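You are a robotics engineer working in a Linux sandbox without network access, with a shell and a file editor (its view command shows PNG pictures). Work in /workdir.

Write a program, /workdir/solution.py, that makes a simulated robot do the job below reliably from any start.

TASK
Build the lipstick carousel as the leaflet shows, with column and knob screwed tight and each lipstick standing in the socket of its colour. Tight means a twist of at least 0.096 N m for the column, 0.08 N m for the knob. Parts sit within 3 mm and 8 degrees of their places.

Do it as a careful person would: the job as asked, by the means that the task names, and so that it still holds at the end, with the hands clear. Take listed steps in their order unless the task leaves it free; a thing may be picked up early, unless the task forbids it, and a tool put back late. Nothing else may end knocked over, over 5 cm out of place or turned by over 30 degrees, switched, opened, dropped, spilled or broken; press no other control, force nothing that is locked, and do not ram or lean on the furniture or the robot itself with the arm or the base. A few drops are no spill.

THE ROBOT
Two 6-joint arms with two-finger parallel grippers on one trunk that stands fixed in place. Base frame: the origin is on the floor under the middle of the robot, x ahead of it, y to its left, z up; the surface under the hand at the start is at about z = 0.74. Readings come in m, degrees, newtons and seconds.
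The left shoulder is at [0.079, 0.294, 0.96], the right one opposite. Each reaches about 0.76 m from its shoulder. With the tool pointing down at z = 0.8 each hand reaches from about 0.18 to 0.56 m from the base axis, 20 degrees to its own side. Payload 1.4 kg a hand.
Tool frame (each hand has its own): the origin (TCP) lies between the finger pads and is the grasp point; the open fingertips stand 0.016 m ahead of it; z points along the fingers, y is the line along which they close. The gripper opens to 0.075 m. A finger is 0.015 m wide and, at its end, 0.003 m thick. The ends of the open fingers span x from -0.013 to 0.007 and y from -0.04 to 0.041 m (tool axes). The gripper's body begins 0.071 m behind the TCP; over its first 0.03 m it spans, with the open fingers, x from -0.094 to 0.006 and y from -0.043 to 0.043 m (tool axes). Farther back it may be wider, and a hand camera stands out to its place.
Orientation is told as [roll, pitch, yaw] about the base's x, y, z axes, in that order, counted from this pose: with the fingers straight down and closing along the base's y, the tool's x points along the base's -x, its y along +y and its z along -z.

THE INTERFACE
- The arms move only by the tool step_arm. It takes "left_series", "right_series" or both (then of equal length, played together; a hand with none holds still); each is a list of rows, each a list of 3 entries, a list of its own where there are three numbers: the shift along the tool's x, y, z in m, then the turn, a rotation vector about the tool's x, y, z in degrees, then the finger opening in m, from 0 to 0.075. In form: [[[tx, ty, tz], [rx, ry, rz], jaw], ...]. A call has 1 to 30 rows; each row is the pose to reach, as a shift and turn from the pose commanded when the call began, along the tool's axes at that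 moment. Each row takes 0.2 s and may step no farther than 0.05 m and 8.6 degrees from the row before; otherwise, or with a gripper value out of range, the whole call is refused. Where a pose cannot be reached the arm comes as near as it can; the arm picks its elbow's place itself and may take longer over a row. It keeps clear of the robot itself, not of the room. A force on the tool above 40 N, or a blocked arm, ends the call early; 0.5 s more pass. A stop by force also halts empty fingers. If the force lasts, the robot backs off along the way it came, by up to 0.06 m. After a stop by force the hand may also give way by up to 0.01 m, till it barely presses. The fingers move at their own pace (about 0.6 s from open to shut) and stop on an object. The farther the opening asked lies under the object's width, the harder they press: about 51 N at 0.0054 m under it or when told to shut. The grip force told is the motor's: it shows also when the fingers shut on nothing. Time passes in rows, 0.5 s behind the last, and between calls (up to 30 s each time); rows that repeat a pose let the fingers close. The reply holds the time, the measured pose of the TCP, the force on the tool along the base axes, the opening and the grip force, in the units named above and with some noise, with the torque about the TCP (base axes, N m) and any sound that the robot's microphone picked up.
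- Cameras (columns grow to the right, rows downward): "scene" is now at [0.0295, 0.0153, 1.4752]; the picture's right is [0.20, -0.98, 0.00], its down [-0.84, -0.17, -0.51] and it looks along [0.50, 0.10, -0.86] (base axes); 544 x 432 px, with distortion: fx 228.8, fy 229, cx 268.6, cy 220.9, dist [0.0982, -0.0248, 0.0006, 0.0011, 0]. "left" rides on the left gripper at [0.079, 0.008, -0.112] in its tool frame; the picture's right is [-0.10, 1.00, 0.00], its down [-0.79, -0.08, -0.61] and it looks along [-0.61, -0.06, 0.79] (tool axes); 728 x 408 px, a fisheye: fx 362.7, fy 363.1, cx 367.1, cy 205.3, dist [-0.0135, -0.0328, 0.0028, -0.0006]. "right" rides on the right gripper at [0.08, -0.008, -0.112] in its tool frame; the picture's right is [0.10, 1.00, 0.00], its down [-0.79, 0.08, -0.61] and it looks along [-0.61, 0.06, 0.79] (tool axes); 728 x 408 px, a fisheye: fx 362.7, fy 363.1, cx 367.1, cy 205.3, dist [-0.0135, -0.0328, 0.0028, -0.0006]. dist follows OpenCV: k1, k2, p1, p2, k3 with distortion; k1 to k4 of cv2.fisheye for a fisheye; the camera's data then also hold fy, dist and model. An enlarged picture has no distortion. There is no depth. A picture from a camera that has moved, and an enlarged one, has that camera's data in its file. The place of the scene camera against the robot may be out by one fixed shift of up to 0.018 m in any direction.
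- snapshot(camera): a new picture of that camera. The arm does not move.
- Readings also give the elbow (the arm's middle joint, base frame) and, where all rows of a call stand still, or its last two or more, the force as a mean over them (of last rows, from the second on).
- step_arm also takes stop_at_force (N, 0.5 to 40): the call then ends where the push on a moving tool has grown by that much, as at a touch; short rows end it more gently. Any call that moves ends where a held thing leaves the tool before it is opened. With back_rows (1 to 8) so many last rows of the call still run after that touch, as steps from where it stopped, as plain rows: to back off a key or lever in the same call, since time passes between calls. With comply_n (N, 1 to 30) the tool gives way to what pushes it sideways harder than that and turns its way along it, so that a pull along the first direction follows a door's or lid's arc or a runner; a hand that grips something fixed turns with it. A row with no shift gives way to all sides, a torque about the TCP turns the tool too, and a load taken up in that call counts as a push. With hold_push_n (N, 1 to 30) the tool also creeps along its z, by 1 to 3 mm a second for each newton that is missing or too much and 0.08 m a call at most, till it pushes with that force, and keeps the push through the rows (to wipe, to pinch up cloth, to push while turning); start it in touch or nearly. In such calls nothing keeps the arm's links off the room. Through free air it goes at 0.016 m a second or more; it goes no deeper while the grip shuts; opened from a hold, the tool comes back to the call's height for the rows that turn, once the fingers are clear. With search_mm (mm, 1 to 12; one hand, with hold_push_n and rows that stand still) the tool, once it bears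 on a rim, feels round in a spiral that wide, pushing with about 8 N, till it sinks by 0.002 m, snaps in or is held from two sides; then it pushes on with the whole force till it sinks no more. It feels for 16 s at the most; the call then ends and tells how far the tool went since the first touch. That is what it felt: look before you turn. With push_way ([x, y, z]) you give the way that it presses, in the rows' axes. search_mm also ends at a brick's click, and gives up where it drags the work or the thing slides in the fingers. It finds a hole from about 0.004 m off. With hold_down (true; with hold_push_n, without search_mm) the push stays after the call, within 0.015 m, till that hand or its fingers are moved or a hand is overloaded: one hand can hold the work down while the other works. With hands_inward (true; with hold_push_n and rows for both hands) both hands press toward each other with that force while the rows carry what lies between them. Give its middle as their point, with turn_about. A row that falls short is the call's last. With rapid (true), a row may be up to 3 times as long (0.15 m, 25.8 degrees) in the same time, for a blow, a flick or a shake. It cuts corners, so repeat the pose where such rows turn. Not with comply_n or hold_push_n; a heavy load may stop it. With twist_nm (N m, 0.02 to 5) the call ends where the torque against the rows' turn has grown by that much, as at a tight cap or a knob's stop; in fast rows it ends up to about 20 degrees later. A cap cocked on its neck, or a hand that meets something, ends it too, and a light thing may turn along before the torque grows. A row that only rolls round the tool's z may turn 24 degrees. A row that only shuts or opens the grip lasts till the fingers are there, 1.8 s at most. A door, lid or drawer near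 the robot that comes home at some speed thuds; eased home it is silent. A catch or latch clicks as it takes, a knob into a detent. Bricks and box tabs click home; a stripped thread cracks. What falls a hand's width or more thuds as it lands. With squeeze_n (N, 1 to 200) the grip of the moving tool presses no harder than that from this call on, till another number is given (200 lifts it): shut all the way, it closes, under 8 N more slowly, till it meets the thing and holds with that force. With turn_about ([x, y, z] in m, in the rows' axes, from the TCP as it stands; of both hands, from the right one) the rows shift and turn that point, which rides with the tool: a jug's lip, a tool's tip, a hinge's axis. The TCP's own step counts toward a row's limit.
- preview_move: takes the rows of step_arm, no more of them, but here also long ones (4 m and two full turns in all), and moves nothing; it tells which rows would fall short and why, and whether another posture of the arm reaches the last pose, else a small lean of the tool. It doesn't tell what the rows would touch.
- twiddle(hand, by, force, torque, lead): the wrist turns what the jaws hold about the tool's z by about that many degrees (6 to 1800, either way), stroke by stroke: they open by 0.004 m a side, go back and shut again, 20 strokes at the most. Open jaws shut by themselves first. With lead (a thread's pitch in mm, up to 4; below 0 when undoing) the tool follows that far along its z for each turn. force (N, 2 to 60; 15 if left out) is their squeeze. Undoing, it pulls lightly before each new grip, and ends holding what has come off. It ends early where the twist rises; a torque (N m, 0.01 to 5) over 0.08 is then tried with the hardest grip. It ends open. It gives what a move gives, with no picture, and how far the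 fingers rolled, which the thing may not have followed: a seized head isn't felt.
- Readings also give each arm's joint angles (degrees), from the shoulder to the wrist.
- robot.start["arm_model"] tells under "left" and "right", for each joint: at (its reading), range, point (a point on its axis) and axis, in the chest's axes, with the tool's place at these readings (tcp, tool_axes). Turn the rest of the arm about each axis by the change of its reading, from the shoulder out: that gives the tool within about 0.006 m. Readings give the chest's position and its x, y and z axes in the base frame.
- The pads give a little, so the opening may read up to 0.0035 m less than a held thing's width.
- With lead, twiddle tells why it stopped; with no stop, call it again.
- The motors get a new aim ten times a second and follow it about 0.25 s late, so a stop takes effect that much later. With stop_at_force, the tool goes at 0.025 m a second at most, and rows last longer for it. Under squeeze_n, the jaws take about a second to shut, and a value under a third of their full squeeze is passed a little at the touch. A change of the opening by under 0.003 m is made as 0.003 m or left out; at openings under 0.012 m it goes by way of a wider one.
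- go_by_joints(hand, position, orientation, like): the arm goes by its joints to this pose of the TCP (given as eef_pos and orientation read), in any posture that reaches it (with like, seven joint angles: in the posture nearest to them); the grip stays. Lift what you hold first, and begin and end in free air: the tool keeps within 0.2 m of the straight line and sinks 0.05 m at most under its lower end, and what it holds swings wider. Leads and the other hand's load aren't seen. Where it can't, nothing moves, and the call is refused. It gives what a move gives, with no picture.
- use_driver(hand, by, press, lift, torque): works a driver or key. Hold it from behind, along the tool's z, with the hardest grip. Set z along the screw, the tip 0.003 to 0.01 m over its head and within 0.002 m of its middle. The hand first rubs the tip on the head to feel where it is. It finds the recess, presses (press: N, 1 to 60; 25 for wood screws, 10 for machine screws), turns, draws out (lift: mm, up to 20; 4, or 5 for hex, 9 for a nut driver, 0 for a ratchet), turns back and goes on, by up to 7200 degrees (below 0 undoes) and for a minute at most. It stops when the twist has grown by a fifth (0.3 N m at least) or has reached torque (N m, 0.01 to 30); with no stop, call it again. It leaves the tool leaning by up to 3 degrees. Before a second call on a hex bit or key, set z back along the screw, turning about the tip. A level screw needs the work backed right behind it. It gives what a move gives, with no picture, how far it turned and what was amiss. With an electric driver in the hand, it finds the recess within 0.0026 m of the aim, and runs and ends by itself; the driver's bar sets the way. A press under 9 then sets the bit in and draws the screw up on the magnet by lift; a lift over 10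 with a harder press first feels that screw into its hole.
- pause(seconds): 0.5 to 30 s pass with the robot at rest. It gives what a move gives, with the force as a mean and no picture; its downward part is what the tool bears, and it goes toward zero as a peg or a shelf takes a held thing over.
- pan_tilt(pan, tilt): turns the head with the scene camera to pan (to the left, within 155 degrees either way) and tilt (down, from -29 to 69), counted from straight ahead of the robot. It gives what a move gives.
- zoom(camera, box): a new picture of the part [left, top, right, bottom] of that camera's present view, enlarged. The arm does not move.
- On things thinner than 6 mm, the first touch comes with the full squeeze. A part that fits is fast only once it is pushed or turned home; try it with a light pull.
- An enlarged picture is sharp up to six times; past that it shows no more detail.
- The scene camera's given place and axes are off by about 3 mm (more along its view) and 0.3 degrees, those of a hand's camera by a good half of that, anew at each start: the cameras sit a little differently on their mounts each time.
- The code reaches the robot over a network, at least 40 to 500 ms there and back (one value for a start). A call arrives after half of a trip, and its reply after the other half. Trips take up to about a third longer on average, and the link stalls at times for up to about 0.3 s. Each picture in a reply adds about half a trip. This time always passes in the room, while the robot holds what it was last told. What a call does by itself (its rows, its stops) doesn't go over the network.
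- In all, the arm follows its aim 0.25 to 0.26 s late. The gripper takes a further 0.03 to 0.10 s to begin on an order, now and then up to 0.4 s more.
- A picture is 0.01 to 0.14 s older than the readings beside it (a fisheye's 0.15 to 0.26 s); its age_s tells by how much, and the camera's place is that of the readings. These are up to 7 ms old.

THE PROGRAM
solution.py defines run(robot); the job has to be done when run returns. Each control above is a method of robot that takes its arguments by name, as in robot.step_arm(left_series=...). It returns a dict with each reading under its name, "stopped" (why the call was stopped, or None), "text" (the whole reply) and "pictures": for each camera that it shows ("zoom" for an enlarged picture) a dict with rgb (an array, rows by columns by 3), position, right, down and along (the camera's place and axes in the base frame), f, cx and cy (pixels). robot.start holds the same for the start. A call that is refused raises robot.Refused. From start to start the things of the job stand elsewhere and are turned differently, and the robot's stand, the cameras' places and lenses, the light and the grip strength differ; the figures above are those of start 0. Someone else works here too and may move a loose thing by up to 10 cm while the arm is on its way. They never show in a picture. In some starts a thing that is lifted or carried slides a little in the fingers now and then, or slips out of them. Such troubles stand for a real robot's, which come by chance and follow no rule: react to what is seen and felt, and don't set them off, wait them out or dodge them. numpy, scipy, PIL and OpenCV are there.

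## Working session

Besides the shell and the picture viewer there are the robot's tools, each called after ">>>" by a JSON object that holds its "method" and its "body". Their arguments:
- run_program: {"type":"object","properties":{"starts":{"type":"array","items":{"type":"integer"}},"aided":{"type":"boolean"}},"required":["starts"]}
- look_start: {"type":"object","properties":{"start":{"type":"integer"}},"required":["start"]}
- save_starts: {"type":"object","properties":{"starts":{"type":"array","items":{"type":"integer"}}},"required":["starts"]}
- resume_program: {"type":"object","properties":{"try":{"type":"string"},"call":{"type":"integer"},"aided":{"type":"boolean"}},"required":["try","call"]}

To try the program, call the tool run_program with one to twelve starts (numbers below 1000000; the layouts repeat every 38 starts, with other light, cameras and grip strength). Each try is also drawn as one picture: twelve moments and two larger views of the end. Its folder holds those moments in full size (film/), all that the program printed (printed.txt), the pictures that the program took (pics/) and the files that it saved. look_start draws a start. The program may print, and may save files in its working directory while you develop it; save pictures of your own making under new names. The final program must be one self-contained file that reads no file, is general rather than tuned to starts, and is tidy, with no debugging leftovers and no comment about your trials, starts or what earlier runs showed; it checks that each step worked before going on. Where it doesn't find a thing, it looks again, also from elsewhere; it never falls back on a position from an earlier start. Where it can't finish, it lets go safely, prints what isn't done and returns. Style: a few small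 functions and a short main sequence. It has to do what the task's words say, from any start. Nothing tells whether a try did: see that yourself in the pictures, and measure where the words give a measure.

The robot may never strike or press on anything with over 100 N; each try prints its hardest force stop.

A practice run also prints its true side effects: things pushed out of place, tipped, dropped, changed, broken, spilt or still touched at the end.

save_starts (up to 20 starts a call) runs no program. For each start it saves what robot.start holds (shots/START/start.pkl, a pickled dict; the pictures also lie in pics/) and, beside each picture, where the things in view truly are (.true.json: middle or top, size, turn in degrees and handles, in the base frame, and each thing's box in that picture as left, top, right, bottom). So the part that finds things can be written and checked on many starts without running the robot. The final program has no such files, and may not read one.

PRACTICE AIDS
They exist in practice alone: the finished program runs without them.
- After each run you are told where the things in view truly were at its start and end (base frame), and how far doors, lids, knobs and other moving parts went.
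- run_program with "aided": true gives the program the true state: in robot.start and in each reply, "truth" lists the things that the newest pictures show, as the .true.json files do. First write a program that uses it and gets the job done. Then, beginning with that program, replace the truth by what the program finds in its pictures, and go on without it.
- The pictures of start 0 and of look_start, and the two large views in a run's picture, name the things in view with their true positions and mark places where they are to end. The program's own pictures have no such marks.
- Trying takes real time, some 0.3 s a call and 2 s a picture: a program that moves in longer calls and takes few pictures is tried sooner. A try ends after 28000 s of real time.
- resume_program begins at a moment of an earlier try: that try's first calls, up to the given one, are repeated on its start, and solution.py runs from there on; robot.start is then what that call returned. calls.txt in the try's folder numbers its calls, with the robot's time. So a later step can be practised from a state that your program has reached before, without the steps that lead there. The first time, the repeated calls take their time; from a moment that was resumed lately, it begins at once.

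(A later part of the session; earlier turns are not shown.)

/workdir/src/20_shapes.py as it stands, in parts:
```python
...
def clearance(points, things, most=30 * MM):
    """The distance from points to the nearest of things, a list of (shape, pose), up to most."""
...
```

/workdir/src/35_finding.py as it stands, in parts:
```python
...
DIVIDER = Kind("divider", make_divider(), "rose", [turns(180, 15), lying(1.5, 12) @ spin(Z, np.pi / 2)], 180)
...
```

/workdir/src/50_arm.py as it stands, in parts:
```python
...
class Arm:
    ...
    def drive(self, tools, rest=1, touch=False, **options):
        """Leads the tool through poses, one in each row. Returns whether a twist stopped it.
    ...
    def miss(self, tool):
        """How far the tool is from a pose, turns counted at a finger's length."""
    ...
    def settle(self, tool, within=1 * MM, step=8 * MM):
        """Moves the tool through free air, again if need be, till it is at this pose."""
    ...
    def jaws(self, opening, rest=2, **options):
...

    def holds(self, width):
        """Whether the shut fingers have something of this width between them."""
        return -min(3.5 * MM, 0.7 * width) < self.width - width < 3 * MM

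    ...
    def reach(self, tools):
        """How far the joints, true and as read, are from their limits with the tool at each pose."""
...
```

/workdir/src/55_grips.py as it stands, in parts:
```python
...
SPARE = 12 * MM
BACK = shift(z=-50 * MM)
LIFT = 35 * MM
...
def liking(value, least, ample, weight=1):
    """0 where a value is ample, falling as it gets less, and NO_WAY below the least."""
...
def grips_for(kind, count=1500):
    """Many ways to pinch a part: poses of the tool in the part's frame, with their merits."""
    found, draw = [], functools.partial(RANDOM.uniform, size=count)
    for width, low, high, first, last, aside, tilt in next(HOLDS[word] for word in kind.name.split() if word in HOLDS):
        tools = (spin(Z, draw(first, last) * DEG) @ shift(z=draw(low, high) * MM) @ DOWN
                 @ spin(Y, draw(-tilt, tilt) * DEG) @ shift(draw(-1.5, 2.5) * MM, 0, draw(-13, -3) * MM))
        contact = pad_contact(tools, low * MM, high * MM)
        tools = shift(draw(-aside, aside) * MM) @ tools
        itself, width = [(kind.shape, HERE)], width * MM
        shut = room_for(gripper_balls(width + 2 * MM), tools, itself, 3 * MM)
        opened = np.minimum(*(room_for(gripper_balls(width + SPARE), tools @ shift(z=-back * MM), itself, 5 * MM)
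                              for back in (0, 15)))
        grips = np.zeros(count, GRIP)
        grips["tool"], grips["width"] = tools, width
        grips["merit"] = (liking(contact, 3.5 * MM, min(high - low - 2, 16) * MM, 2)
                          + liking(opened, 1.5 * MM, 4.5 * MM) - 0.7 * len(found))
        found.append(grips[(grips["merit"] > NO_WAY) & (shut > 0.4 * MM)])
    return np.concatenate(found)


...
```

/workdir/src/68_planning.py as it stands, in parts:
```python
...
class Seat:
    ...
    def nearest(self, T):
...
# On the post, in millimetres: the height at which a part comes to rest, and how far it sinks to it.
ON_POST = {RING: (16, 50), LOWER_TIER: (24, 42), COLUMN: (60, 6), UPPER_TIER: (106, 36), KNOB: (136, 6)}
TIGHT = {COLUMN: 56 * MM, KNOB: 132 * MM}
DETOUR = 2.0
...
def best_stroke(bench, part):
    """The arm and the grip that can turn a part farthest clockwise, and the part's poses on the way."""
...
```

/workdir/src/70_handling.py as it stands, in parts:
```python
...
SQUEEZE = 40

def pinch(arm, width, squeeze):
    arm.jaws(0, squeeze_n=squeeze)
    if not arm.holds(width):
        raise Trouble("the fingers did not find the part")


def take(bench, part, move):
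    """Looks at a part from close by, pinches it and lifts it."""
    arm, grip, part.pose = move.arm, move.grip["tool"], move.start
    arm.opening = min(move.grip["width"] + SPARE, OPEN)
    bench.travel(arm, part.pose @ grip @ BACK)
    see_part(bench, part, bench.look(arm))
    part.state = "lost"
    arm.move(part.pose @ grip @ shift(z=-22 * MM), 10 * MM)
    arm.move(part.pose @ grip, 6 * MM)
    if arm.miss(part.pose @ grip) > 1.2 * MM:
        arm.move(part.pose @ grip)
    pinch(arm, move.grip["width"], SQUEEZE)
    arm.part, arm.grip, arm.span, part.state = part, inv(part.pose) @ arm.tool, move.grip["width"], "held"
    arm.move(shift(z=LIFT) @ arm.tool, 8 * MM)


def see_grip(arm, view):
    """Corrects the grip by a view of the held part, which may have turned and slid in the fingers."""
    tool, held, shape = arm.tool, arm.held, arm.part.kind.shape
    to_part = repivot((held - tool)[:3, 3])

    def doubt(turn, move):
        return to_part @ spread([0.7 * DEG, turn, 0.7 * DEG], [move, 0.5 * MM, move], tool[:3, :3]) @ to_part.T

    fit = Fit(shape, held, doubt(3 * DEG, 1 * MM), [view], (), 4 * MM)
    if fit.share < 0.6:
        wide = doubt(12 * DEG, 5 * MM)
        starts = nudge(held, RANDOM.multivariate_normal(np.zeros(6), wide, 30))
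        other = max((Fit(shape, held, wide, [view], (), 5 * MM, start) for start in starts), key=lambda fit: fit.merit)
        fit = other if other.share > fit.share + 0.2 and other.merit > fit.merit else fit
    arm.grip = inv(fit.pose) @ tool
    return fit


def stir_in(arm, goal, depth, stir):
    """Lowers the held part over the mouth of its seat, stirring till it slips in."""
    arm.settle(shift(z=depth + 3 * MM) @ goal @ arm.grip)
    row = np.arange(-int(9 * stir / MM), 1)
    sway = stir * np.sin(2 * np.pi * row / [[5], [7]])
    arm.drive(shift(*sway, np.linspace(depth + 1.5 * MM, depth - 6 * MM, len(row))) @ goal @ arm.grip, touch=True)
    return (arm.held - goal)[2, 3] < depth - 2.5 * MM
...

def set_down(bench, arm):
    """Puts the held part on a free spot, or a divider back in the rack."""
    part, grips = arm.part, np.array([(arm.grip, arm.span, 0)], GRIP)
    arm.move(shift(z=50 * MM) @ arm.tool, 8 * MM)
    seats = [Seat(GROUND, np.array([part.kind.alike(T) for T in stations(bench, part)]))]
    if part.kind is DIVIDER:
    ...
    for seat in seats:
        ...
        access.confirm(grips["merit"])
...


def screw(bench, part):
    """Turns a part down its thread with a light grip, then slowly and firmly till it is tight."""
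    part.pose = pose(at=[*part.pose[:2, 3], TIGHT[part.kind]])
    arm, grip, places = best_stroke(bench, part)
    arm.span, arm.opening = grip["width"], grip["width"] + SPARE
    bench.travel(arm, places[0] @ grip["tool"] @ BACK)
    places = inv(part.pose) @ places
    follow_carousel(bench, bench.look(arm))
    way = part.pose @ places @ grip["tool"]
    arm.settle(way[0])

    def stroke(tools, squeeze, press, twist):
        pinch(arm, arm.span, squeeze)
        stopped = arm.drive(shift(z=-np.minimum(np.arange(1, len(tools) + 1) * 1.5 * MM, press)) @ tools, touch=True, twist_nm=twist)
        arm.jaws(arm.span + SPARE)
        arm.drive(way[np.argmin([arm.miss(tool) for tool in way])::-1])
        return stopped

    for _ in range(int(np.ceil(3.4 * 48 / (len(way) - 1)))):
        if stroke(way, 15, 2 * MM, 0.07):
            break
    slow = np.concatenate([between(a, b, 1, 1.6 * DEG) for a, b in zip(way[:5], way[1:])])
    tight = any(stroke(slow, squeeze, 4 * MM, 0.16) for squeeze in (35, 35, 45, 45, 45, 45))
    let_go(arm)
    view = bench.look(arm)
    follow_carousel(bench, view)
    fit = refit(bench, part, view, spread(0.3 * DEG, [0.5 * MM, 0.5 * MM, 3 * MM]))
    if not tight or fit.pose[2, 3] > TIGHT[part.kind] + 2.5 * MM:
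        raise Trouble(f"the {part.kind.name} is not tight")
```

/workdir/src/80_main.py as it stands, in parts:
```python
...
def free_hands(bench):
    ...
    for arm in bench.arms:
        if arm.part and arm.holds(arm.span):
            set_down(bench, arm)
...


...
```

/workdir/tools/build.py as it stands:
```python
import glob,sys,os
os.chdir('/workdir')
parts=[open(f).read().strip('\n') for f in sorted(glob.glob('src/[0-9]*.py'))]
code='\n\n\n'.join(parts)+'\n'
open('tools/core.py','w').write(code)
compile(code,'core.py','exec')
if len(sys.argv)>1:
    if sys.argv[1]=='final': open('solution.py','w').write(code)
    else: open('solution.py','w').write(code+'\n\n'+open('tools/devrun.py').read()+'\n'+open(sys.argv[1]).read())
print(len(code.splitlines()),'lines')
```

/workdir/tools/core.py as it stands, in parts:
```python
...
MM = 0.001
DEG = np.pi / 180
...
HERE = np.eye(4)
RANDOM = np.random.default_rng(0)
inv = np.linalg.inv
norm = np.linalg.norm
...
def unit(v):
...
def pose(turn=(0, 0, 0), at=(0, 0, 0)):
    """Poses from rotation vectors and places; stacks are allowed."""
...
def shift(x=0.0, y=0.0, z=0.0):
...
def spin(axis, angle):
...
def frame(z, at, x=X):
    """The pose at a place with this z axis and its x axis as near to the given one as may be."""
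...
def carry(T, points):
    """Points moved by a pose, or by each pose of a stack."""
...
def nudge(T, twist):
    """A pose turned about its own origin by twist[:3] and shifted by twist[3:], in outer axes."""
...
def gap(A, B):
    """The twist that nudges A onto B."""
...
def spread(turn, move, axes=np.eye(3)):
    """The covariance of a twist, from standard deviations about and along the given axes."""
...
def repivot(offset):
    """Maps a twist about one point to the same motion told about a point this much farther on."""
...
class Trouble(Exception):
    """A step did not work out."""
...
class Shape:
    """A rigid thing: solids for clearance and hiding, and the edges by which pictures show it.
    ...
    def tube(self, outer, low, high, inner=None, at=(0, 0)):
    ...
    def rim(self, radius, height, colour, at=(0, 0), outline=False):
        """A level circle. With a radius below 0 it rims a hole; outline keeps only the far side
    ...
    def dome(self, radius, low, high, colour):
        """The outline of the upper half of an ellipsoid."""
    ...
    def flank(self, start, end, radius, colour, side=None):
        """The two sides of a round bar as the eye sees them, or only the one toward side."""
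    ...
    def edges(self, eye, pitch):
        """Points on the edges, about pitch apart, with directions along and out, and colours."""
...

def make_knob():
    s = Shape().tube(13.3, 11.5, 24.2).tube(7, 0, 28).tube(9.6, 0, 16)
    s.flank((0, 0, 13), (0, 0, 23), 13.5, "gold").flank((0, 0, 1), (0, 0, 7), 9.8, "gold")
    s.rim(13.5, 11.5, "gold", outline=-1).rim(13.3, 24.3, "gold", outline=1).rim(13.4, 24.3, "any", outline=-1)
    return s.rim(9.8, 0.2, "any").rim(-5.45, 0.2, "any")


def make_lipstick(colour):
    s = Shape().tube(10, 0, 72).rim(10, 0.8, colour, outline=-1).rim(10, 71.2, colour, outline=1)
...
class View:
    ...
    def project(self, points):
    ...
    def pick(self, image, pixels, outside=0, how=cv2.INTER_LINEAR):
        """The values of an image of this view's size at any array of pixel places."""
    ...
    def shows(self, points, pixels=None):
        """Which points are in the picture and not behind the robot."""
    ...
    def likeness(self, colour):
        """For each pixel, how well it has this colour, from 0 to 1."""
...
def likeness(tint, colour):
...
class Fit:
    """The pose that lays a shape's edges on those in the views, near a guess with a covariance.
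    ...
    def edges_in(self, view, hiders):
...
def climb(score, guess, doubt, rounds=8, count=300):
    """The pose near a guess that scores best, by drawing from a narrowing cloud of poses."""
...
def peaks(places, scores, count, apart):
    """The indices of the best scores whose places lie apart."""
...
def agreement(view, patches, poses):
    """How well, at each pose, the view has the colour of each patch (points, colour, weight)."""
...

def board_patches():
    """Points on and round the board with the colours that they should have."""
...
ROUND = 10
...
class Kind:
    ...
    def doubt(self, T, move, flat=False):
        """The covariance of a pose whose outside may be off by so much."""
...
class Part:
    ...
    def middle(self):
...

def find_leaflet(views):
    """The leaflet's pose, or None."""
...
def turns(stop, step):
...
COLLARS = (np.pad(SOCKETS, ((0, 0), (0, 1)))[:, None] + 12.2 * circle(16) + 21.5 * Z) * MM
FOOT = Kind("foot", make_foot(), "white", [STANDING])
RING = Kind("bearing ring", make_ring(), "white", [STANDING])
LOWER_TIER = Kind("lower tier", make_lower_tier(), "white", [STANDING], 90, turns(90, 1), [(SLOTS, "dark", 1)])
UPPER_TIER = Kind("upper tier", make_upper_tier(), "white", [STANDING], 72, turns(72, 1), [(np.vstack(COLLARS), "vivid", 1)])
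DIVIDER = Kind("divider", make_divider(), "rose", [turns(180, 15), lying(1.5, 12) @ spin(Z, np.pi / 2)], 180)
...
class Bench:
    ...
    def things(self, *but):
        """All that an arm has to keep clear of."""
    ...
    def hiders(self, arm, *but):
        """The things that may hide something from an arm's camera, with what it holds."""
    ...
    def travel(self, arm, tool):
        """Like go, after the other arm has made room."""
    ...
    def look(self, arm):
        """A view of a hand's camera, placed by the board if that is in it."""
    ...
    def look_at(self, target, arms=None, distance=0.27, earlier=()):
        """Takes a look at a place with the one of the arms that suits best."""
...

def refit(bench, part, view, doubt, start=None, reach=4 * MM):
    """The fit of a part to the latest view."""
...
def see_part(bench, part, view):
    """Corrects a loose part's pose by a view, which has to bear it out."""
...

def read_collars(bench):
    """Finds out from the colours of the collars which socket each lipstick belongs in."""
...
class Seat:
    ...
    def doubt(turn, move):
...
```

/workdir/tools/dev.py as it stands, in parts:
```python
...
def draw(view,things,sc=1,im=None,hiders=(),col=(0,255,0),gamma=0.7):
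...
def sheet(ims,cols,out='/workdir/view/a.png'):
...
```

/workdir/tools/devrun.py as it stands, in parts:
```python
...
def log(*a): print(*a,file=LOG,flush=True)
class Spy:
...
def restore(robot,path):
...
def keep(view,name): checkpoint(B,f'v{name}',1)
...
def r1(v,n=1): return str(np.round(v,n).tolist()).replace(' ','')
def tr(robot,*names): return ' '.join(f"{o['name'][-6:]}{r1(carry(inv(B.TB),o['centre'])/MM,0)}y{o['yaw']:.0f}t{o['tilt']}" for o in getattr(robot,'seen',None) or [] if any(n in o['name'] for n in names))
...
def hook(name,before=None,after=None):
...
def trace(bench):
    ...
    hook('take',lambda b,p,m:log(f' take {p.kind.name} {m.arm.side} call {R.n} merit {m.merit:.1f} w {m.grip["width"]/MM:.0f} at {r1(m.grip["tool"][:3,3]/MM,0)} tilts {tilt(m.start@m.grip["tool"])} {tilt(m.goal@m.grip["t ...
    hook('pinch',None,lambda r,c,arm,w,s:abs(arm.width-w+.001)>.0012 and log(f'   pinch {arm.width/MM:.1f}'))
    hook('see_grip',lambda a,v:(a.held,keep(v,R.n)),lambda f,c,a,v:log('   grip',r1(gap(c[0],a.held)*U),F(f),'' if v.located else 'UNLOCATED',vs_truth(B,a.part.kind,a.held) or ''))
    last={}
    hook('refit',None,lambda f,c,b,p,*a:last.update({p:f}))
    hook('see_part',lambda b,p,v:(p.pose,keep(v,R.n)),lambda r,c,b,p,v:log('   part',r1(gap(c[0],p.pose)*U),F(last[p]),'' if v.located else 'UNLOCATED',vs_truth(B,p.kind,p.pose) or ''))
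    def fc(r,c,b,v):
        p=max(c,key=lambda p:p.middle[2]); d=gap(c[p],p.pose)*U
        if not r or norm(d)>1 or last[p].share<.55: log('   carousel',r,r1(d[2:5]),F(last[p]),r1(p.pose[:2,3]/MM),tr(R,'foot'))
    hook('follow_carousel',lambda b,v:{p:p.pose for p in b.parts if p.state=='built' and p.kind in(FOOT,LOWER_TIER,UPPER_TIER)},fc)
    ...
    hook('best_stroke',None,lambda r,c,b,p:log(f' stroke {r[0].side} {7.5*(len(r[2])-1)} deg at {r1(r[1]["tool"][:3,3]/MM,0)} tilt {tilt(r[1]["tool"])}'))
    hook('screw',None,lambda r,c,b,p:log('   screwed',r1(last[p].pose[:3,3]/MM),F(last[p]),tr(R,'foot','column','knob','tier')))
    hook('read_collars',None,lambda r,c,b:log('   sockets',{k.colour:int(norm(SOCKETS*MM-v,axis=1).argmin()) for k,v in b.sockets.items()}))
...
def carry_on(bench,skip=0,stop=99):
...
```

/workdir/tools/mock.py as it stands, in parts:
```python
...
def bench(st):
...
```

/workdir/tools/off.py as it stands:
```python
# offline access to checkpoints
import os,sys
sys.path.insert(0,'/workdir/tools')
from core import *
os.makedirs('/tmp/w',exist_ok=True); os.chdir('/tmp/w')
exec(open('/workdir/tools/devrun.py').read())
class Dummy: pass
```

```bash
cd /workdir && export PYTHONPATH=$PYTHONPATH:/workdir/tools OMP_NUM_THREADS=1 && python - <<'E'
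def sub(p,a,b):
    s=open(p).read(); assert s.count(a)==1,(p,a,s.count(a)); open(p,'w').write(s.replace(a,b))
def between(p,a,b,new):
    s=open(p).read(); i=s.index(a); j=s.index(b,i) if b else len(s); open(p,'w').write(s[:i]+new+s[j:])
between('src/25_parts.py','def make_knob','def make_lipstick','''def make_knob():
    s = Shape().tube(13.3, 11.5, 24.2).tube(6, 0, 27).tube(9.6, 0, 16).dome(13.7, 23.2, 27.4, "gold")
    s.flank((0, 0, 13), (0, 0, 23), 13.6, "gold").flank((0, 0, 1), (0, 0, 7), 9.8, "gold")
    s.rim(13.7, 11.7, "gold", outline=-1).rim(13.8, 24.8, "any", outline=-1)
    return s.rim(10, 0, "any").rim(-5.45, 0, "any")


''')
sub('src/35_finding.py','''def find_leaflet(views):''','''def track(kind, guess, near, far, views, hiders, slop=0.25 * MM):
    """The fit within a near doubt of a guess or, if that is poor, a clearly better one within a far one."""
    def score(poses, patches):
        return sum(agreement(view, patches, poses) for view in views)

    fit = Fit(kind.shape, guess, near, views, hiders, 4 * MM, slop=slop)
    if fit.share > 0.65 or fit.total < 15:
        return fit
    patches = [(kind.inside, kind.colour, 0.012), (kind.outside, kind.colour, -0.008)]
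    starts = [climb(lambda poses: score(poses, patches), guess, far * wider ** 2, count=200) for wider in (0.5, 1, 2, 6)]
    starts += list(nudge(guess, RANDOM.multivariate_normal(np.zeros(6), far, 16, method="cholesky")))
    if kind.period != ROUND and kind.marks:
        starts = [twins[score(twins, kind.marks).argmax()] for twins in np.array(starts)[:, None] @ kind.twins]
    other = max((Fit(kind.shape, start, far, views, hiders, 5 * MM, slop=slop) for start in starts), key=lambda fit: fit.merit)
    return other if other.share > max(fit.share + 0.15, 0.55) and other.merit > fit.merit else fit


def find_leaflet(views):''')
sub('src/35_finding.py','90, turns(90, 1), [','90, turns(90, 1) @ spin(Z, -45 * DEG), [')
sub('src/35_finding.py','72, turns(72, 1), [(np.vstack(COLLARS), "vivid", 1)])','72, turns(72, 1) @ spin(Z, -36 * DEG),\n                  [(np.vstack(COLLARS), "vivid", 1)])')
between('src/65_search.py','def refit(','def read_collars','''def see_part(bench, part, views, least=0.45):
    """Corrects a loose part's pose by views. Returns whether they bear it out."""
    near, far = (part.kind.doubt(part.pose, move, part.flat) for move in (1.5 * MM, 7 * MM))
    fit = track(part.kind, part.pose, near, far, views, bench.things(part, *bench.arms))
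    if fit.share > least:
        part.pose = fit.pose
    return fit.share > least


def follow_carousel(bench, view):
    """Corrects the built parts by a view: the foot may slide, and the tiers may turn."""
    built = [part for part in bench.parts if part.state == "built"]
    plate = max((part for part in built if part.kind in (FOOT, LOWER_TIER, UPPER_TIER)), key=lambda part: part.middle[2])
    near, far = (spread([0.05 * DEG, 0.05 * DEG, 1.3 * DEG * move], [move * MM, move * MM, 0.1 * MM]) for move in (1.5, 7))
    fit = track(plate.kind, plate.pose, near, far, [view], bench.hiders(view.arm, *built) + [
        (part.kind.shape, part.pose) for part in built if part is not plate])
    if fit.share < 0.35 or fit.count < 30:
        return False
    change = frame(Z, [*fit.pose[:2, 3], plate.pose[2, 3]], fit.pose[:3, 0]) @ inv(plate.pose)
    level, slide = plate.pose[2, 3], pose(at=(change @ plate.pose - plate.pose)[:3, 3])
    for part in built:
        part.pose = (change if part.pose[2, 3] >= level else slide) @ part.pose
    return True


''')
sub('src/65_search.py','''bench.hiders(view.arm, *built) + [
        (part.kind.shape, part.pose) for part in built if part is not plate])''','bench.hiders(view.arm, plate))')
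E
python tools/build.py; cat > /tmp/a.py <<'E'
from off import *
import core,time
T0=core.track
def tk(*a,**k):
    f=T0(*a,**k); tk.f=f; return f
core.track=tk
for n in (132,196,213,221,274,280,345,351,369,394,436,441,445,450,455):
    b=restore(Dummy(),f'/workdir/runs/023_start16/cp_v{n}.pkl'); v=b.views[-1]
    foot=b.part(FOOT); tr_=[carry(inv(b.TB),o['centre']) for o in b.robot.seen if o['name']=='carousel foot'][0]
    P0={p:p.pose for p in b.parts if p.state=='built'}; out=[]
    for off in ((0,0),(6,-5),(-12,9),(60,50)):
        d=pose(at=[*(tr_[:2]+np.array(off)*MM-P0[foot][:2,3]),0])
        for p in P0: p.pose=d@P0[p]
        t=time.time(); r=follow_carousel(b,v); out.append(f'{int(r)} {r1((foot.pose[:2,3]-tr_[:2])/MM)} {tk.f.share:.2f}/{tk.f.total} {time.time()-t:.0f}s')
    print(n,v.located,' | '.join(out))
E
python /tmp/a.py
```

```text
1982 lines
132 True 1 [-0.4,-0.0] 0.84/391 0s | 1 [-0.6,-0.1] 0.87/393 1s | 1 [-0.4,-0.0] 0.84/391 1s | 0 [60.0,50.0] 0.16/131 1s
196 True 1 [0.6,-0.6] 0.85/290 0s | 1 [0.6,-0.6] 0.81/327 1s | 1 [0.5,-0.7] 0.73/256 1s | 0 [60.0,50.0] 0.14/297 1s
213 True 1 [-0.4,-0.5] 0.67/266 0s | 1 [-0.4,-0.5] 0.55/334 1s | 0 [-12.0,9.0] 0.23/248 1s | 0 [60.0,50.0] 0.18/293 1s
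221 True 1 [-0.4,-0.6] 0.61/264 1s | 0 [6.0,-5.0] 0.24/255 1s | 1 [0.1,-0.8] 0.57/218 1s | 0 [60.0,50.0] 0.10/284 1s
274 False 1 [-0.0,-2.0] 0.78/73 0s | 1 [-0.1,-2.4] 0.62/85 1s | 0 [-12.0,9.0] 0.17/64 1s | 0 [60.0,50.0] 0.00/0 0s
280 False 1 [-0.2,-0.2] 0.55/106 1s | 0 [6.0,-5.0] 0.18/95 1s | 0 [-12.0,9.0] 0.11/91 1s | 0 [60.0,50.0] 0.36/33 1s
345 False 1 [-3.5,-1.0] 0.42/330 1s | 0 [6.0,-5.0] 0.23/316 1s | 0 [-12.0,9.0] 0.24/336 1s | 0 [60.0,50.0] 0.17/275 1s
351 False 1 [0.4,-1.0] 0.51/321 1s | 0 [6.0,-5.0] 0.31/314 1s | 0 [-12.0,9.0] 0.30/328 1s | 0 [60.0,50.0] 0.18/265 1s
369 False 1 [-3.7,0.4] 0.48/323 1s | 0 [6.0,-5.0] 0.25/319 1s | 1 [-5.5,0.0] 0.55/338 1s | 0 [60.0,50.0] 0.19/267 1s
394 True 1 [0.1,0.7] 0.88/184 0s | 1 [0.1,0.7] 0.91/179 1s | 0 [-12.0,9.0] 0.07/149 1s | 0 [60.0,50.0] 0.08/126 1s
436 True 1 [-1.0,0.3] 0.85/324 0s | 1 [-1.0,0.3] 0.85/328 1s | 1 [-1.0,0.3] 0.84/326 1s | 0 [60.0,50.0] 0.18/282 1s
441 True 1 [-0.4,0.3] 0.89/314 0s | 1 [-0.4,0.3] 0.87/321 1s | 1 [-0.4,0.3] 0.86/320 1s | 0 [60.0,50.0] 0.16/294 1s
445 True 1 [-1.5,0.8] 0.86/320 0s | 1 [-1.4,0.7] 0.85/321 1s | 1 [-1.5,0.8] 0.84/316 1s | 0 [60.0,50.0] 0.19/299 1s
450 True 1 [-1.2,1.4] 0.83/315 0s | 1 [-1.2,1.4] 0.84/312 1s | 1 [-1.2,1.4] 0.83/308 1s | 0 [60.0,50.0] 0.19/307 1s
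455 True 1 [-1.1,1.4] 0.86/307 0s | 1 [-1.0,1.3] 0.86/302 1s | 1 [-1.1,1.4] 0.86/299 1s | 0 [60.0,50.0] 0.18/313 1s
```

```bash
cd /workdir && export PYTHONPATH=$PYTHONPATH:/workdir/tools OMP_NUM_THREADS=1 && cat > /tmp/a.py <<'E'
from off import *
import dev
ims=[]
for n in (132,213,345,436):
    b=restore(Dummy(),f'/workdir/runs/023_start16/cp_v{n}.pkl'); v=b.views[-1]
    built=[p for p in b.parts if p.state=='built']; plate=max((p for p in built if p.kind in (FOOT, LOWER_TIER, UPPER_TIER)), key=lambda part: part.middle[2])
    if n==345: plate.pose=shift(7.4*MM,-.4*MM)@plate.pose
    im=dev.draw(v,[(plate.kind.shape,plate.pose)],1,hiders=b.hiders(v.arm,plate))
    L=(v.likeness('white')*255).astype(np.uint8)
    ims+=[im[:,100:630],np.dstack([L]*3)[:,100:630]]
dev.sheet([cv2.resize(i,None,fx=.6,fy=.6,interpolation=cv2.INTER_AREA) if k%2 else i for k,i in enumerate(ims)][::2],2)
E
python /tmp/a.py
```

```text
(no output)
```

View /workdir/view/a.png

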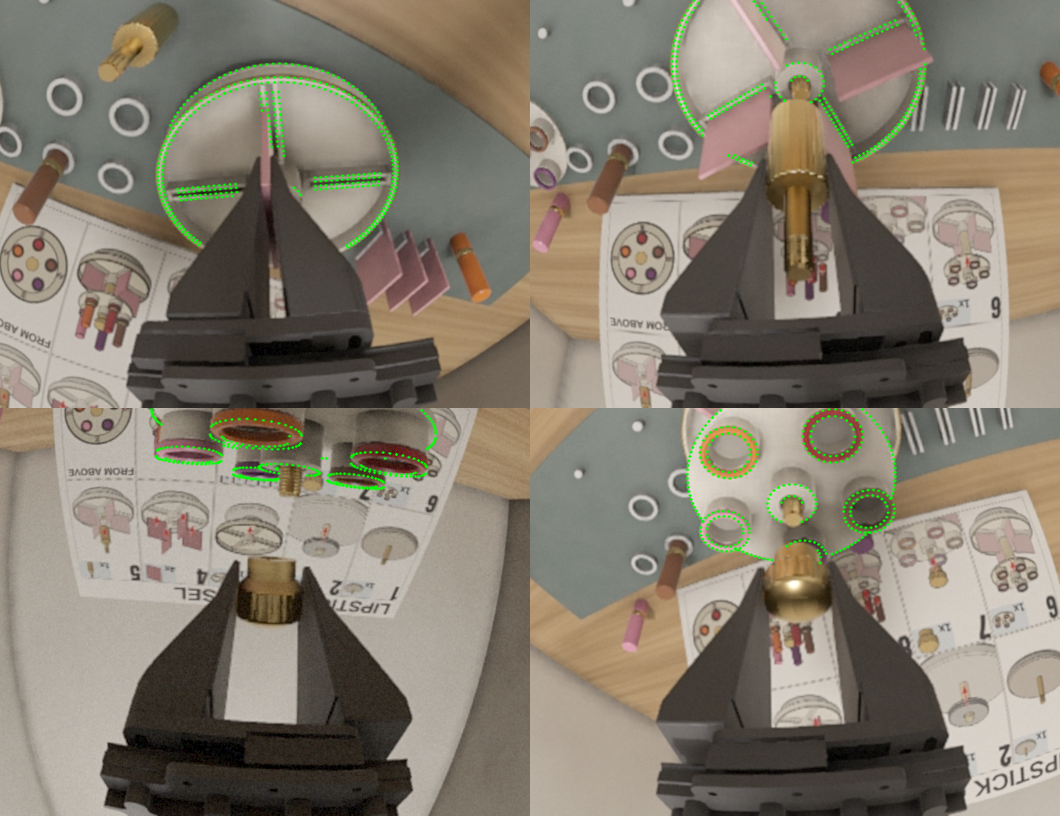

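```bash
cd /workdir && export PYTHONPATH=$PYTHONPATH:/workdir/tools OMP_NUM_THREADS=1 && cat > tools/ed.py <<'E'
def sub(p,a,b):
    p='/workdir/'+p; s=open(p).read(); assert s.count(a)==1,(p,a,s.count(a)); open(p,'w').write(s.replace(a,b))
def span(p,a,b,new):
    p='/workdir/'+p; s=open(p).read(); i=s.index(a); j=s.index(b,i) if b else len(s); open(p,'w').write(s[:i]+new+s[j:])
E
python - <<'E'
from ed import *
span('src/35_finding.py','def track(','def find_leaflet','''def track(kind, guess, near, far, views, hiders, slop=0.25 * MM):
    """The fit within a near doubt of a guess or, if that is poor, a clearly better one from farther off."""
    fit = Fit(kind.shape, guess, near, views, hiders, 4 * MM, slop=slop)
    for doubt, count in ((far, 1500), (30 * far, 9000)):
        if fit.share > (0.65 if doubt is far else 0.35) or fit.total < 15:
            break
        poses = nudge(guess, RANDOM.multivariate_normal(np.zeros(6), doubt, count, method="cholesky"))
        scores = sum(contrast(view, *fit.edges_in(view, hiders)[::2], poses) for view in views)
        starts = poses[peaks(carry(poses, kind.middle[:3, 3]), scores, 12, 2.5 * MM)]
        if kind.period != ROUND and kind.marks:
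            starts = [twins[np.argmax(sum(agreement(view, kind.marks, twins) for view in views))]
                      for twins in starts[:, None] @ kind.twins]
        other = max((Fit(kind.shape, start, near, views, hiders, 5 * MM, slop=slop) for start in starts), key=lambda fit: fit.merit)
        if other.share > max(fit.share + 0.15, 0.5) and other.merit > fit.merit:
            fit = other
    return fit


''')
sub('src/30_vision.py','''def board_patches():''','''def contrast(view, points, out, poses):
    """How much, at each pose, the view changes across a shape's edges."""
    if not len(points):
        return np.zeros(len(poses))
    some, image = RANDOM.permutation(len(points))[:90], np.log(cv2.blur(view.rgb, (3, 3)) + np.float32(8))
    inner, outer = (view.project(carry(poses, (points + side * out)[some]).astype(np.float32)) for side in (-1.3 * MM, 1.3 * MM))
    change = np.abs(view.pick(image, inner) - view.pick(image, outer)).max(-1)
    return (np.minimum(change, 0.2) * view.shows(carry(poses, points[some]), outer)).mean(-1)


def board_patches():''')
sub('src/65_search.py','spread([0.05 * DEG, 0.05 * DEG, 1.3 * DEG * move], [move * MM, move * MM, 0.1 * MM]) for move in (1.5, 7))','spread([0.15 * DEG, 0.15 * DEG, 2 * DEG], [move, move, height]) for move, height in ((1.5 * MM, 0.8 * MM), (8 * MM, 0.1 * MM)))')
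E
python tools/build.py; cat > /tmp/a.py <<'E'
from off import *
import core,time
T0=core.track
def tk(*a,**k):
    f=T0(*a,**k); tk.f=f; return f
core.track=tk
for n in (132,196,213,221,274,280,345,351,369,394,436,445,455):
    b=restore(Dummy(),f'/workdir/runs/023_start16/cp_v{n}.pkl'); v=b.views[-1]
    foot=b.part(FOOT); tr_=[carry(inv(b.TB),o['centre']) for o in b.robot.seen if o['name']=='carousel foot'][0]
    P0={p:p.pose for p in b.parts if p.state=='built'}; out=[]
    for off in ((0,0),(6,-5),(-12,9),(60,50)):
        d=pose(at=[*(tr_[:2]+np.array(off)*MM-P0[foot][:2,3]),0])
        for p in P0: p.pose=d@P0[p]
        t=time.time(); r=follow_carousel(b,v); out.append(f'{int(r)} {r1((foot.pose[:2,3]-tr_[:2])/MM)} {tk.f.share:.2f}/{tk.f.total} {time.time()-t:.0f}s')
    print(n,v.located,' | '.join(out))
E
python /tmp/a.py
```

```text
1993 lines
132 True 1 [-0.6,-0.2] 0.87/391 0s | 1 [-0.6,-0.2] 0.91/390 1s | 1 [-0.6,-0.2] 0.91/391 1s | 1 [-1.0,-0.3] 0.84/395 1s
196 True 1 [0.3,-0.7] 0.88/290 0s | 1 [0.2,-0.8] 0.83/337 1s | 1 [0.2,-0.8] 0.76/261 1s | 0 [60.0,50.0] 0.11/297 1s
213 True 1 [-0.7,-0.5] 0.71/266 0s | 1 [-0.7,-0.5] 0.61/327 1s | 1 [-0.3,-0.6] 0.56/255 1s | 0 [60.0,50.0] 0.18/293 1s
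221 True 1 [-1.0,-0.5] 0.75/264 0s | 1 [-0.8,-0.5] 0.63/305 1s | 1 [-0.9,-0.5] 0.66/225 1s | 0 [60.0,50.0] 0.10/284 1s
274 False 1 [0.1,-1.0] 0.77/82 0s | 1 [-0.1,-2.0] 0.66/85 0s | 1 [0.3,1.0] 0.59/95 0s | 0 [60.0,50.0] 0.00/0 0s
280 False 1 [0.1,0.1] 0.56/106 0s | 0 [6.0,-5.0] 0.20/93 1s | 0 [-12.0,9.0] 0.11/91 1s | 0 [60.0,50.0] 0.27/33 1s
345 False 1 [-0.1,-0.3] 0.55/323 1s | 1 [-3.7,-0.6] 0.59/325 1s | 1 [-6.5,-1.4] 0.57/336 1s | 0 [60.0,50.0] 0.22/273 1s
351 False 1 [1.3,-0.9] 0.60/321 1s | 1 [1.7,-0.9] 0.60/318 1s | 1 [0.4,-1.0] 0.63/329 1s | 0 [60.0,50.0] 0.17/265 1s
369 False 1 [-0.5,0.3] 0.65/317 1s | 1 [-0.5,0.3] 0.60/326 1s | 1 [-0.5,0.4] 0.59/327 1s | 1 [0.4,0.4] 0.53/346 1s
394 True 1 [0.1,0.6] 0.86/184 0s | 1 [0.1,0.6] 0.90/180 0s | 1 [0.0,0.7] 0.92/171 0s | 1 [0.1,0.6] 0.87/177 1s
436 True 1 [-1.0,0.3] 0.86/324 0s | 1 [-1.0,0.3] 0.85/328 1s | 1 [-1.0,0.3] 0.85/326 1s | 1 [-1.0,0.4] 0.84/332 1s
445 True 1 [-1.4,0.7] 0.86/320 0s | 1 [-1.3,0.7] 0.86/324 1s | 1 [-1.5,0.8] 0.86/320 1s | 1 [-1.2,0.8] 0.81/325 1s
455 True 1 [-0.9,1.3] 0.84/307 0s | 1 [-1.0,1.3] 0.86/304 1s | 1 [-1.1,1.4] 0.86/301 1s | 1 [-0.9,1.2] 0.80/317 1s
```

```bash
cd /workdir && export PYTHONPATH=$PYTHONPATH:/workdir/tools OMP_NUM_THREADS=1 && python - <<'E'
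from ed import *
sub('src/35_finding.py','''        other = max((Fit(kind.shape, start, near, views, hiders, 5 * MM, slop=slop) for start in starts), key=lambda fit: fit.merit)
        if other.share > max(fit.share + 0.15, 0.5) and other.merit > fit.merit:
            fit = other
''','''        others = [Fit(kind.shape, start, near, views, hiders, 5 * MM, slop=slop) for start in starts]
        others = [other for other in others if other.share > max(fit.share + 0.15, 0.5)
                  and (clearance(carry(other.pose, kind.inside), hiders) < 0).mean() < 0.3]
        fit = max(fit, fit, *others, key=lambda fit: fit.merit)
''')
sub('src/35_finding.py','fit = max(fit, fit, *others,','fit = max([fit, *others],')
span('src/70_handling.py','def take(','def set_down','''def take(bench, part, move):
    """Looks at a part from close by, pinches it and lifts it."""
    arm, grip, part.pose = move.arm, move.grip["tool"], move.start
    arm.span, arm.opening = move.grip["width"], move.grip["width"] + SPARE
    bench.travel(arm, part.pose @ grip @ BACK)
    see_part(bench, part, [bench.look(arm)])
    if arm.miss(part.pose @ grip @ BACK) > 9 * MM:
        raise Trouble(f"the {part.kind.name} has moved")
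    part.state = "lost"
    arm.move(part.pose @ grip @ shift(z=-22 * MM), 10 * MM)
    arm.move(part.pose @ grip, 6 * MM)
    if arm.miss(part.pose @ grip) > 1.2 * MM:
        arm.move(part.pose @ grip)
    pinch(arm, SQUEEZE)
    off = gap(HERE, inv(part.pose @ grip) @ arm.tool)
    arm.part, arm.grip, part.state = part, grip @ pose(off[:3] * Y, off[3:] * (X + Z)), "held"
    arm.move(shift(z=LIFT) @ arm.tool, 8 * MM)


def see_grip(arm, view):
    """Corrects the grip by a view of the held part, which may have turned and slid in the fingers."""
    tool, held = arm.tool, arm.held
    to_part = repivot((held - tool)[:3, 3])
    near, far = (to_part @ spread([stiff, turn, stiff], [move, move / 8, move], tool[:3, :3]) @ to_part.T
                 for stiff, turn, move in ((0.7 * DEG, 1.5 * DEG, 0.8 * MM), (0.3 * DEG, 8 * DEG, 3 * MM)))
    arm.grip = inv(track(arm.part.kind, held, near + spread(0, 0.4 * MM), far, [view], (), 0.15 * MM).pose) @ tool


def feel_rim(arm, goal, depth):
    """Corrects the grip by the height at which the held part touches down beside its seat's mouth."""
    aside = 4 * MM * unit(np.cross(Z, (goal - arm.shoulder)[:3, 3]))
    arm.settle(pose(at=aside + (depth + 4 * MM) * Z) @ goal @ arm.grip)
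    for height in depth - np.arange(1, 9, 1.5) * MM:
        arm.move(pose(at=aside + height * Z) @ goal @ arm.grip, 2 * MM, touch=True)
        above = (arm.held - goal)[2, 3]
        if above > height + 2 * MM:
            arm.grip = inv(shift(z=depth - above) @ arm.held) @ arm.tool
            return


def stir_in(arm, goal, depth, stir):
    """Lowers the held part over the mouth of its seat, stirring till it slips in."""
    if depth < 5 * MM:
        feel_rim(arm, goal, depth)
    arm.settle(shift(z=depth + 3 * MM) @ goal @ arm.grip)
    row = np.arange(-int(10 * stir / MM), 1)
    sunk = np.minimum(np.interp(row, [row[0], -6, 0], [-1 * MM, 3 * MM, 6 * MM]), depth + 0.7 * MM)
    sway = stir * np.sin(2 * np.pi * row / [[5], [7]])
    arm.drive(shift(*sway, depth - sunk) @ goal @ arm.grip, touch=True)
    return (arm.held - goal)[2, 3] < depth - min(2.5 * MM, depth / 2)


def tip_in(arm, goal, depth, stir):
    """Sets one corner of the held divider into its slot, draws it to the slot's end and rights it."""
    def tipped(end, inward, sunk, angle, aside=0.0):
        corner = shift(end * (25 - inward) * MM, aside, depth - sunk * MM)
        return goal @ corner @ spin(Y, end * angle * DEG) @ shift(-end * 25 * MM) @ arm.grip

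    ends = np.array([-1, 1])
    end = ends[arm.reach(tipped(ends, 5, 0, 10)).argmax()]
    arm.settle(tipped(end, 5, -3, 10))
    row = np.arange(-21, 1)
    sway = (stir + 0.6 * MM) * np.sin(2 * np.pi * row / 7) * np.minimum(-row / 5, 1)
    arm.drive(tipped(end, 5, np.interp(row, [-21, -5, 0], [-0.5, 3, 5]), 10, sway), touch=True)
    if (arm.tool - tipped(end, 5, 0, 10))[2, 3] > -2.5 * MM:
        return False
    inward, angle = np.interp(row, [-21, -17, -4, 0], [5, -3, -3, 0]), np.interp(row, [-16, -4], [10, 0])
    arm.drive(tipped(end, inward, 5, angle, 1.2 * MM * np.sin(2 * np.pi * row / 5)), touch=True)
    return (arm.held - goal)[2, 3] < depth - 3 * MM


def let_go(arm):
    """Lets a part come to rest between the barely opened fingers, then draws the hand back."""
    arm.jaws(arm.span + 3 * MM, rest=5)
    arm.jaws(arm.span + SPARE)
    arm.part = None
    arm.move(arm.tool @ BACK, 10 * MM)


def put(bench, arm, seat, goal):
    """Brings the held part into a seat, lets go of it and sees where it has come to rest."""
    part = arm.part
    enter = tip_in if part.kind is DIVIDER else stir_in
    for stir in np.array([2, 2, 2.5, 3, 3, 4]) * MM:
        if arm.miss(shift(z=seat.rise) @ goal @ arm.grip) > 5 * MM:
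            bench.travel(arm, shift(z=seat.rise) @ goal @ arm.grip)
        view = bench.look(arm)
        see_grip(arm, view)
        follow_carousel(bench, view)
        goal = seat.nearest(goal)
        if arm.miss(shift(z=seat.rise) @ goal @ arm.grip) < 12 * MM:
            if not seat.depth or enter(arm, goal, seat.depth, stir):
                break
            arm.move(shift(z=seat.rise) @ goal @ arm.grip, 6 * MM)
    else:
        raise Trouble(f"the {part.kind.name} does not go in")
    arm.move(goal @ arm.grip, 5 * MM, touch=True)
    part.state, part.pose, part.flat = "loose", goal, not seat.depth
    let_go(arm)
    views = [bench.look(arm)]
    follow_carousel(bench, views[0])
    part.pose = seat.nearest(goal)
    if see_part(bench, part, views, 0) < 0.65:
        see_part(bench, part, views + [bench.look_at(part.middle, None, 0.22, views)])


''')
sub('src/70_handling.py','''def pinch(arm, width, squeeze):
    arm.jaws(0, squeeze_n=squeeze)
    if not arm.holds(width):''','''def pinch(arm, squeeze):
    arm.jaws(0, squeeze_n=squeeze)
    if not arm.holds():''')
sub('src/50_arm.py','''    def holds(self, width):
        """Whether the shut fingers have something of this width between them."""
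        return -min(3.5 * MM, 0.7 * width) < self.width - width < 3 * MM''','''    def holds(self):
        """Whether the shut fingers have something of the expected span between them."""
        return -min(3.5 * MM, 0.7 * self.span) < self.width - self.span < 3 * MM''')
sub('src/80_main.py','arm.holds(arm.span)','arm.holds()')
span('src/65_search.py','def see_part','def follow_carousel','''def see_part(bench, part, views, least=0.45):
    """Corrects a loose part's pose by views. Returns the share of its edges that they bear out."""
    near, far = (part.kind.doubt(part.pose, move, part.flat) for move in (1.5 * MM, 7 * MM))
    fit = track(part.kind, part.pose, near, far, views, bench.things(part, *bench.arms))
    if fit.share < least:
        part.state = "lost"
        raise Trouble(f"the {part.kind.name} is not where it should be")
    part.pose = fit.pose
    return fit.share


''')
sub('src/65_search.py','''    if fit.share < 0.35 or fit.count < 30:
        return False''','''    if fit.share < 0.25 and fit.total > 150:
        raise Trouble("the carousel is not where it should be")
    if fit.share < 0.35 or fit.count < 30:
        return False''')
span('src/70_handling.py','def screw(',None,'''def screw(bench, part):
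    """Turns a part down its thread with a light grip, then slowly and firmly till it is tight."""
    slack = part.pose[2, 3] - TIGHT[part.kind]
    part.pose = shift(z=-slack) @ part.pose
    arm, grip, places = best_stroke(bench, part)
    arm.span, arm.opening = grip["width"], grip["width"] + SPARE
    bench.travel(arm, places[0] @ grip["tool"] @ BACK)
    way = inv(part.pose) @ places @ grip["tool"]
    follow_carousel(bench, bench.look(arm))
    way = part.pose @ way

    def stroke(tools, squeeze, press, twist):
        arm.drive(shift(z=slack) @ way[np.argmin([arm.miss(tool) for tool in way])::-1])
        if arm.miss(shift(z=slack) @ way[0]) > 1 * MM:
            arm.settle(shift(z=slack) @ way[0])
        pinch(arm, squeeze)
        sunk = np.minimum(np.arange(1, len(tools) + 1) * 1.5 * MM, press)
        stopped = arm.drive(shift(z=slack - sunk) @ tools, touch=True, twist_nm=twist)
        arm.jaws(arm.span + SPARE)
        return stopped

    arm.settle(shift(z=slack) @ way[0])
    while slack > -0.5 * PITCH and not stroke(way, 15, 2 * MM, 0.07):
        slack -= PITCH * (len(way) - 1) / 48
    slow = np.concatenate([between(a, b, 1, 1.6 * DEG) for a, b in zip(way[:5], way[1:])])
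    tight = any(stroke(slow, squeeze, 4 * MM, 0.16) for squeeze in (35, 35, 45, 45, 45, 45))
    let_go(arm)
    view = bench.look(arm)
    follow_carousel(bench, view)
    doubt = spread(0.3 * DEG, [0.5 * MM, 0.5 * MM, 3 * MM])
    fit = Fit(part.kind.shape, part.pose, doubt, [view], bench.hiders(arm, part), slop=0.25 * MM)
    if not tight or fit.pose[2, 3] > TIGHT[part.kind] + 2.5 * MM:
        raise Trouble(f"the {part.kind.name} is not tight")
''')
sub('src/68_planning.py','KNOB: (136, 6)}','KNOB: (140, 2)}')
sub('src/68_planning.py','KNOB: 132 * MM}','KNOB: 130 * MM}\nPITCH = 1.5 * MM')
sub('src/55_grips.py','''        grips["merit"] = (liking(contact''','''        sight = np.hypot(*unit(carry(tools, [0.08, 0, -0.112]) - tools[:, :3, 3])[:, :2].T)
        grips["merit"] = (liking(sight + 0.15, 0, 0.55, 0.5) + liking(contact''')
sub('src/55_grips.py','''min(high - low - 2, 16) * MM, 2)
''','''min(high - low - 2, 16) * MM, 2)
''')
# dev harness
sub('tools/devrun.py',"lambda r,c,arm,w,s:abs(arm.width-w+.001)","lambda r,c,arm,s:abs(arm.width-arm.span+.001)")
sub('tools/devrun.py',"r1(gap(c[0],a.held)*U),F(f),","r1(gap(c[0],a.held)*U),F(last[a.part.kind]),")
sub('tools/devrun.py',"hook('refit',None,lambda f,c,b,p,*a:last.update({p:f}))","hook('track',None,lambda f,c,k,*a:last.update({k:f}))\n    hook('feel_rim',lambda a,g,d:a.grip,lambda r,c,a,g,d:log('   rim',r1(gap(a.tool@inv(c),a.held)[5]/MM),a.force))")
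sub('tools/devrun.py',"hook('see_part',lambda b,p,v:(p.pose,keep(v,R.n)),lambda r,c,b,p,v:log('   part',r1(gap(c[0],p.pose)*U),F(last[p]),'' if v.located else 'UNLOCATED',","hook('see_part',lambda b,p,v,*a:(p.pose,keep(v,R.n)),lambda r,c,b,p,v,*a:log('   part',r1(gap(c[0],p.pose)*U),F(last[p.kind]),'' if v[-1].located else 'UNLOCATED',")
sub('tools/devrun.py',"if not r or norm(d)>1 or last[p].share<.55: log('   carousel',r,r1(d[2:5]),F(last[p])","if last[p.kind].total and(not r or norm(d)>1.5 or last[p.kind].share<.55): log('   carousel',r,r1(d[2:5]),F(last[p.kind])")
sub('tools/devrun.py',"log('   screwed',r1(last[p].pose[:3,3]/MM),F(last[p]),tr(","log('   screwed',tr(")
E
cat > tools/x10.py <<'E'
def run(robot):
    robot=Spy(robot); bench=restore(robot,'/workdir/runs/023_start16/cp_280.pkl'); carry_on(bench,17)
E
python tools/build.py tools/x10.py
```

```text
2018 lines
```

>>> {"method": "resume_program", "body": {"try": "023_start16", "call": 280, "aided": true}}

```text
start 16: the program ran to its end; ended at 1529 s after 327 calls; force stops 0; side effects: none; picture: runs/024_start16/film.png
truly, at the start (base frame, m): bearing ring middle [0.42, 0.291, 0.756], turned -169.0 degrees; lower tier middle [0.517, 0.482, 0.767], turned 81.0 degrees; divider middle [0.528, 0.318, 0.782], turned 0.0 degrees; divider middle [0.528, 0.288, 0.782], turned 0.0 degrees; divider middle [0.528, 0.258, 0.782], turned 0.0 degrees; divider middle [0.528, 0.228, 0.782], turned 0.0 degrees; upper tier middle [0.516, -0.138, 0.764], turned -94.0 degrees; lipstick middle [0.45, -0.245, 0.788], turned 127.0 degrees; lipstick middle [0.493, 0.351, 0.788], turned -180.0 degrees; lipstick middle [0.608, -0.143, 0.776], turned -125.0 degrees; lipstick middle [0.575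, 0.156, 0.788], turned 90.0 degrees; lipstick middle [0.546, -0.02, 0.788], turned -90.0 degrees; column middle [0.418, 0.032, 0.795], turned -90.0 degrees; knob middle [0.337, -0.03, 0.754], turned -111.0 degrees; carousel foot middle [0.48, 0.14, 0.785], turned -90.0 degrees; carousel board middle [0.48, 0.14, 0.752], turned -90.0 degrees
truly, at the end (base frame, m): lower tier middle [0.481, 0.14, 0.791], turned -156.0 degrees; divider middle [0.523, 0.159, 0.811], turned 23.0 degrees; divider middle [0.497, 0.097, 0.811], turned -66.0 degrees; divider middle [0.461, 0.181, 0.811], turned -66.0 degrees; divider middle [0.44, 0.122, 0.811], turned 24.0 degrees; upper tier middle [0.481, 0.14, 0.87], turned -151.0 degrees; lipstick middle [0.461, 0.177, 0.899], turned 102.0 degrees; lipstick middle [0.44, 0.132, 0.899], turned 111.0 degrees; lipstick middle [0.477, 0.099, 0.899], turned -132.0 degrees; lipstick middle [0.519, 0.122, 0.899], turned -163.0 degrees; lipstick middle [0.509, 0.171, 0.899], turned -55.0 degrees; column middle [0.481, 0.141, 0.851], turned -137.0 degrees; knob middle [0.481, 0.141, 0.897], turned 146.0 degrees; carousel foot middle [0.481, 0.141, 0.785], turned -92.0 degrees; carousel board middle [0.48, 0.14, 0.752], turned -90.0 degrees
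truly, parts that move: teal gift box left back ear turns from 90 (shut) to 0 (open) degrees: 0 at the start, 0 to 0 on the way, 0 at the end
done
```

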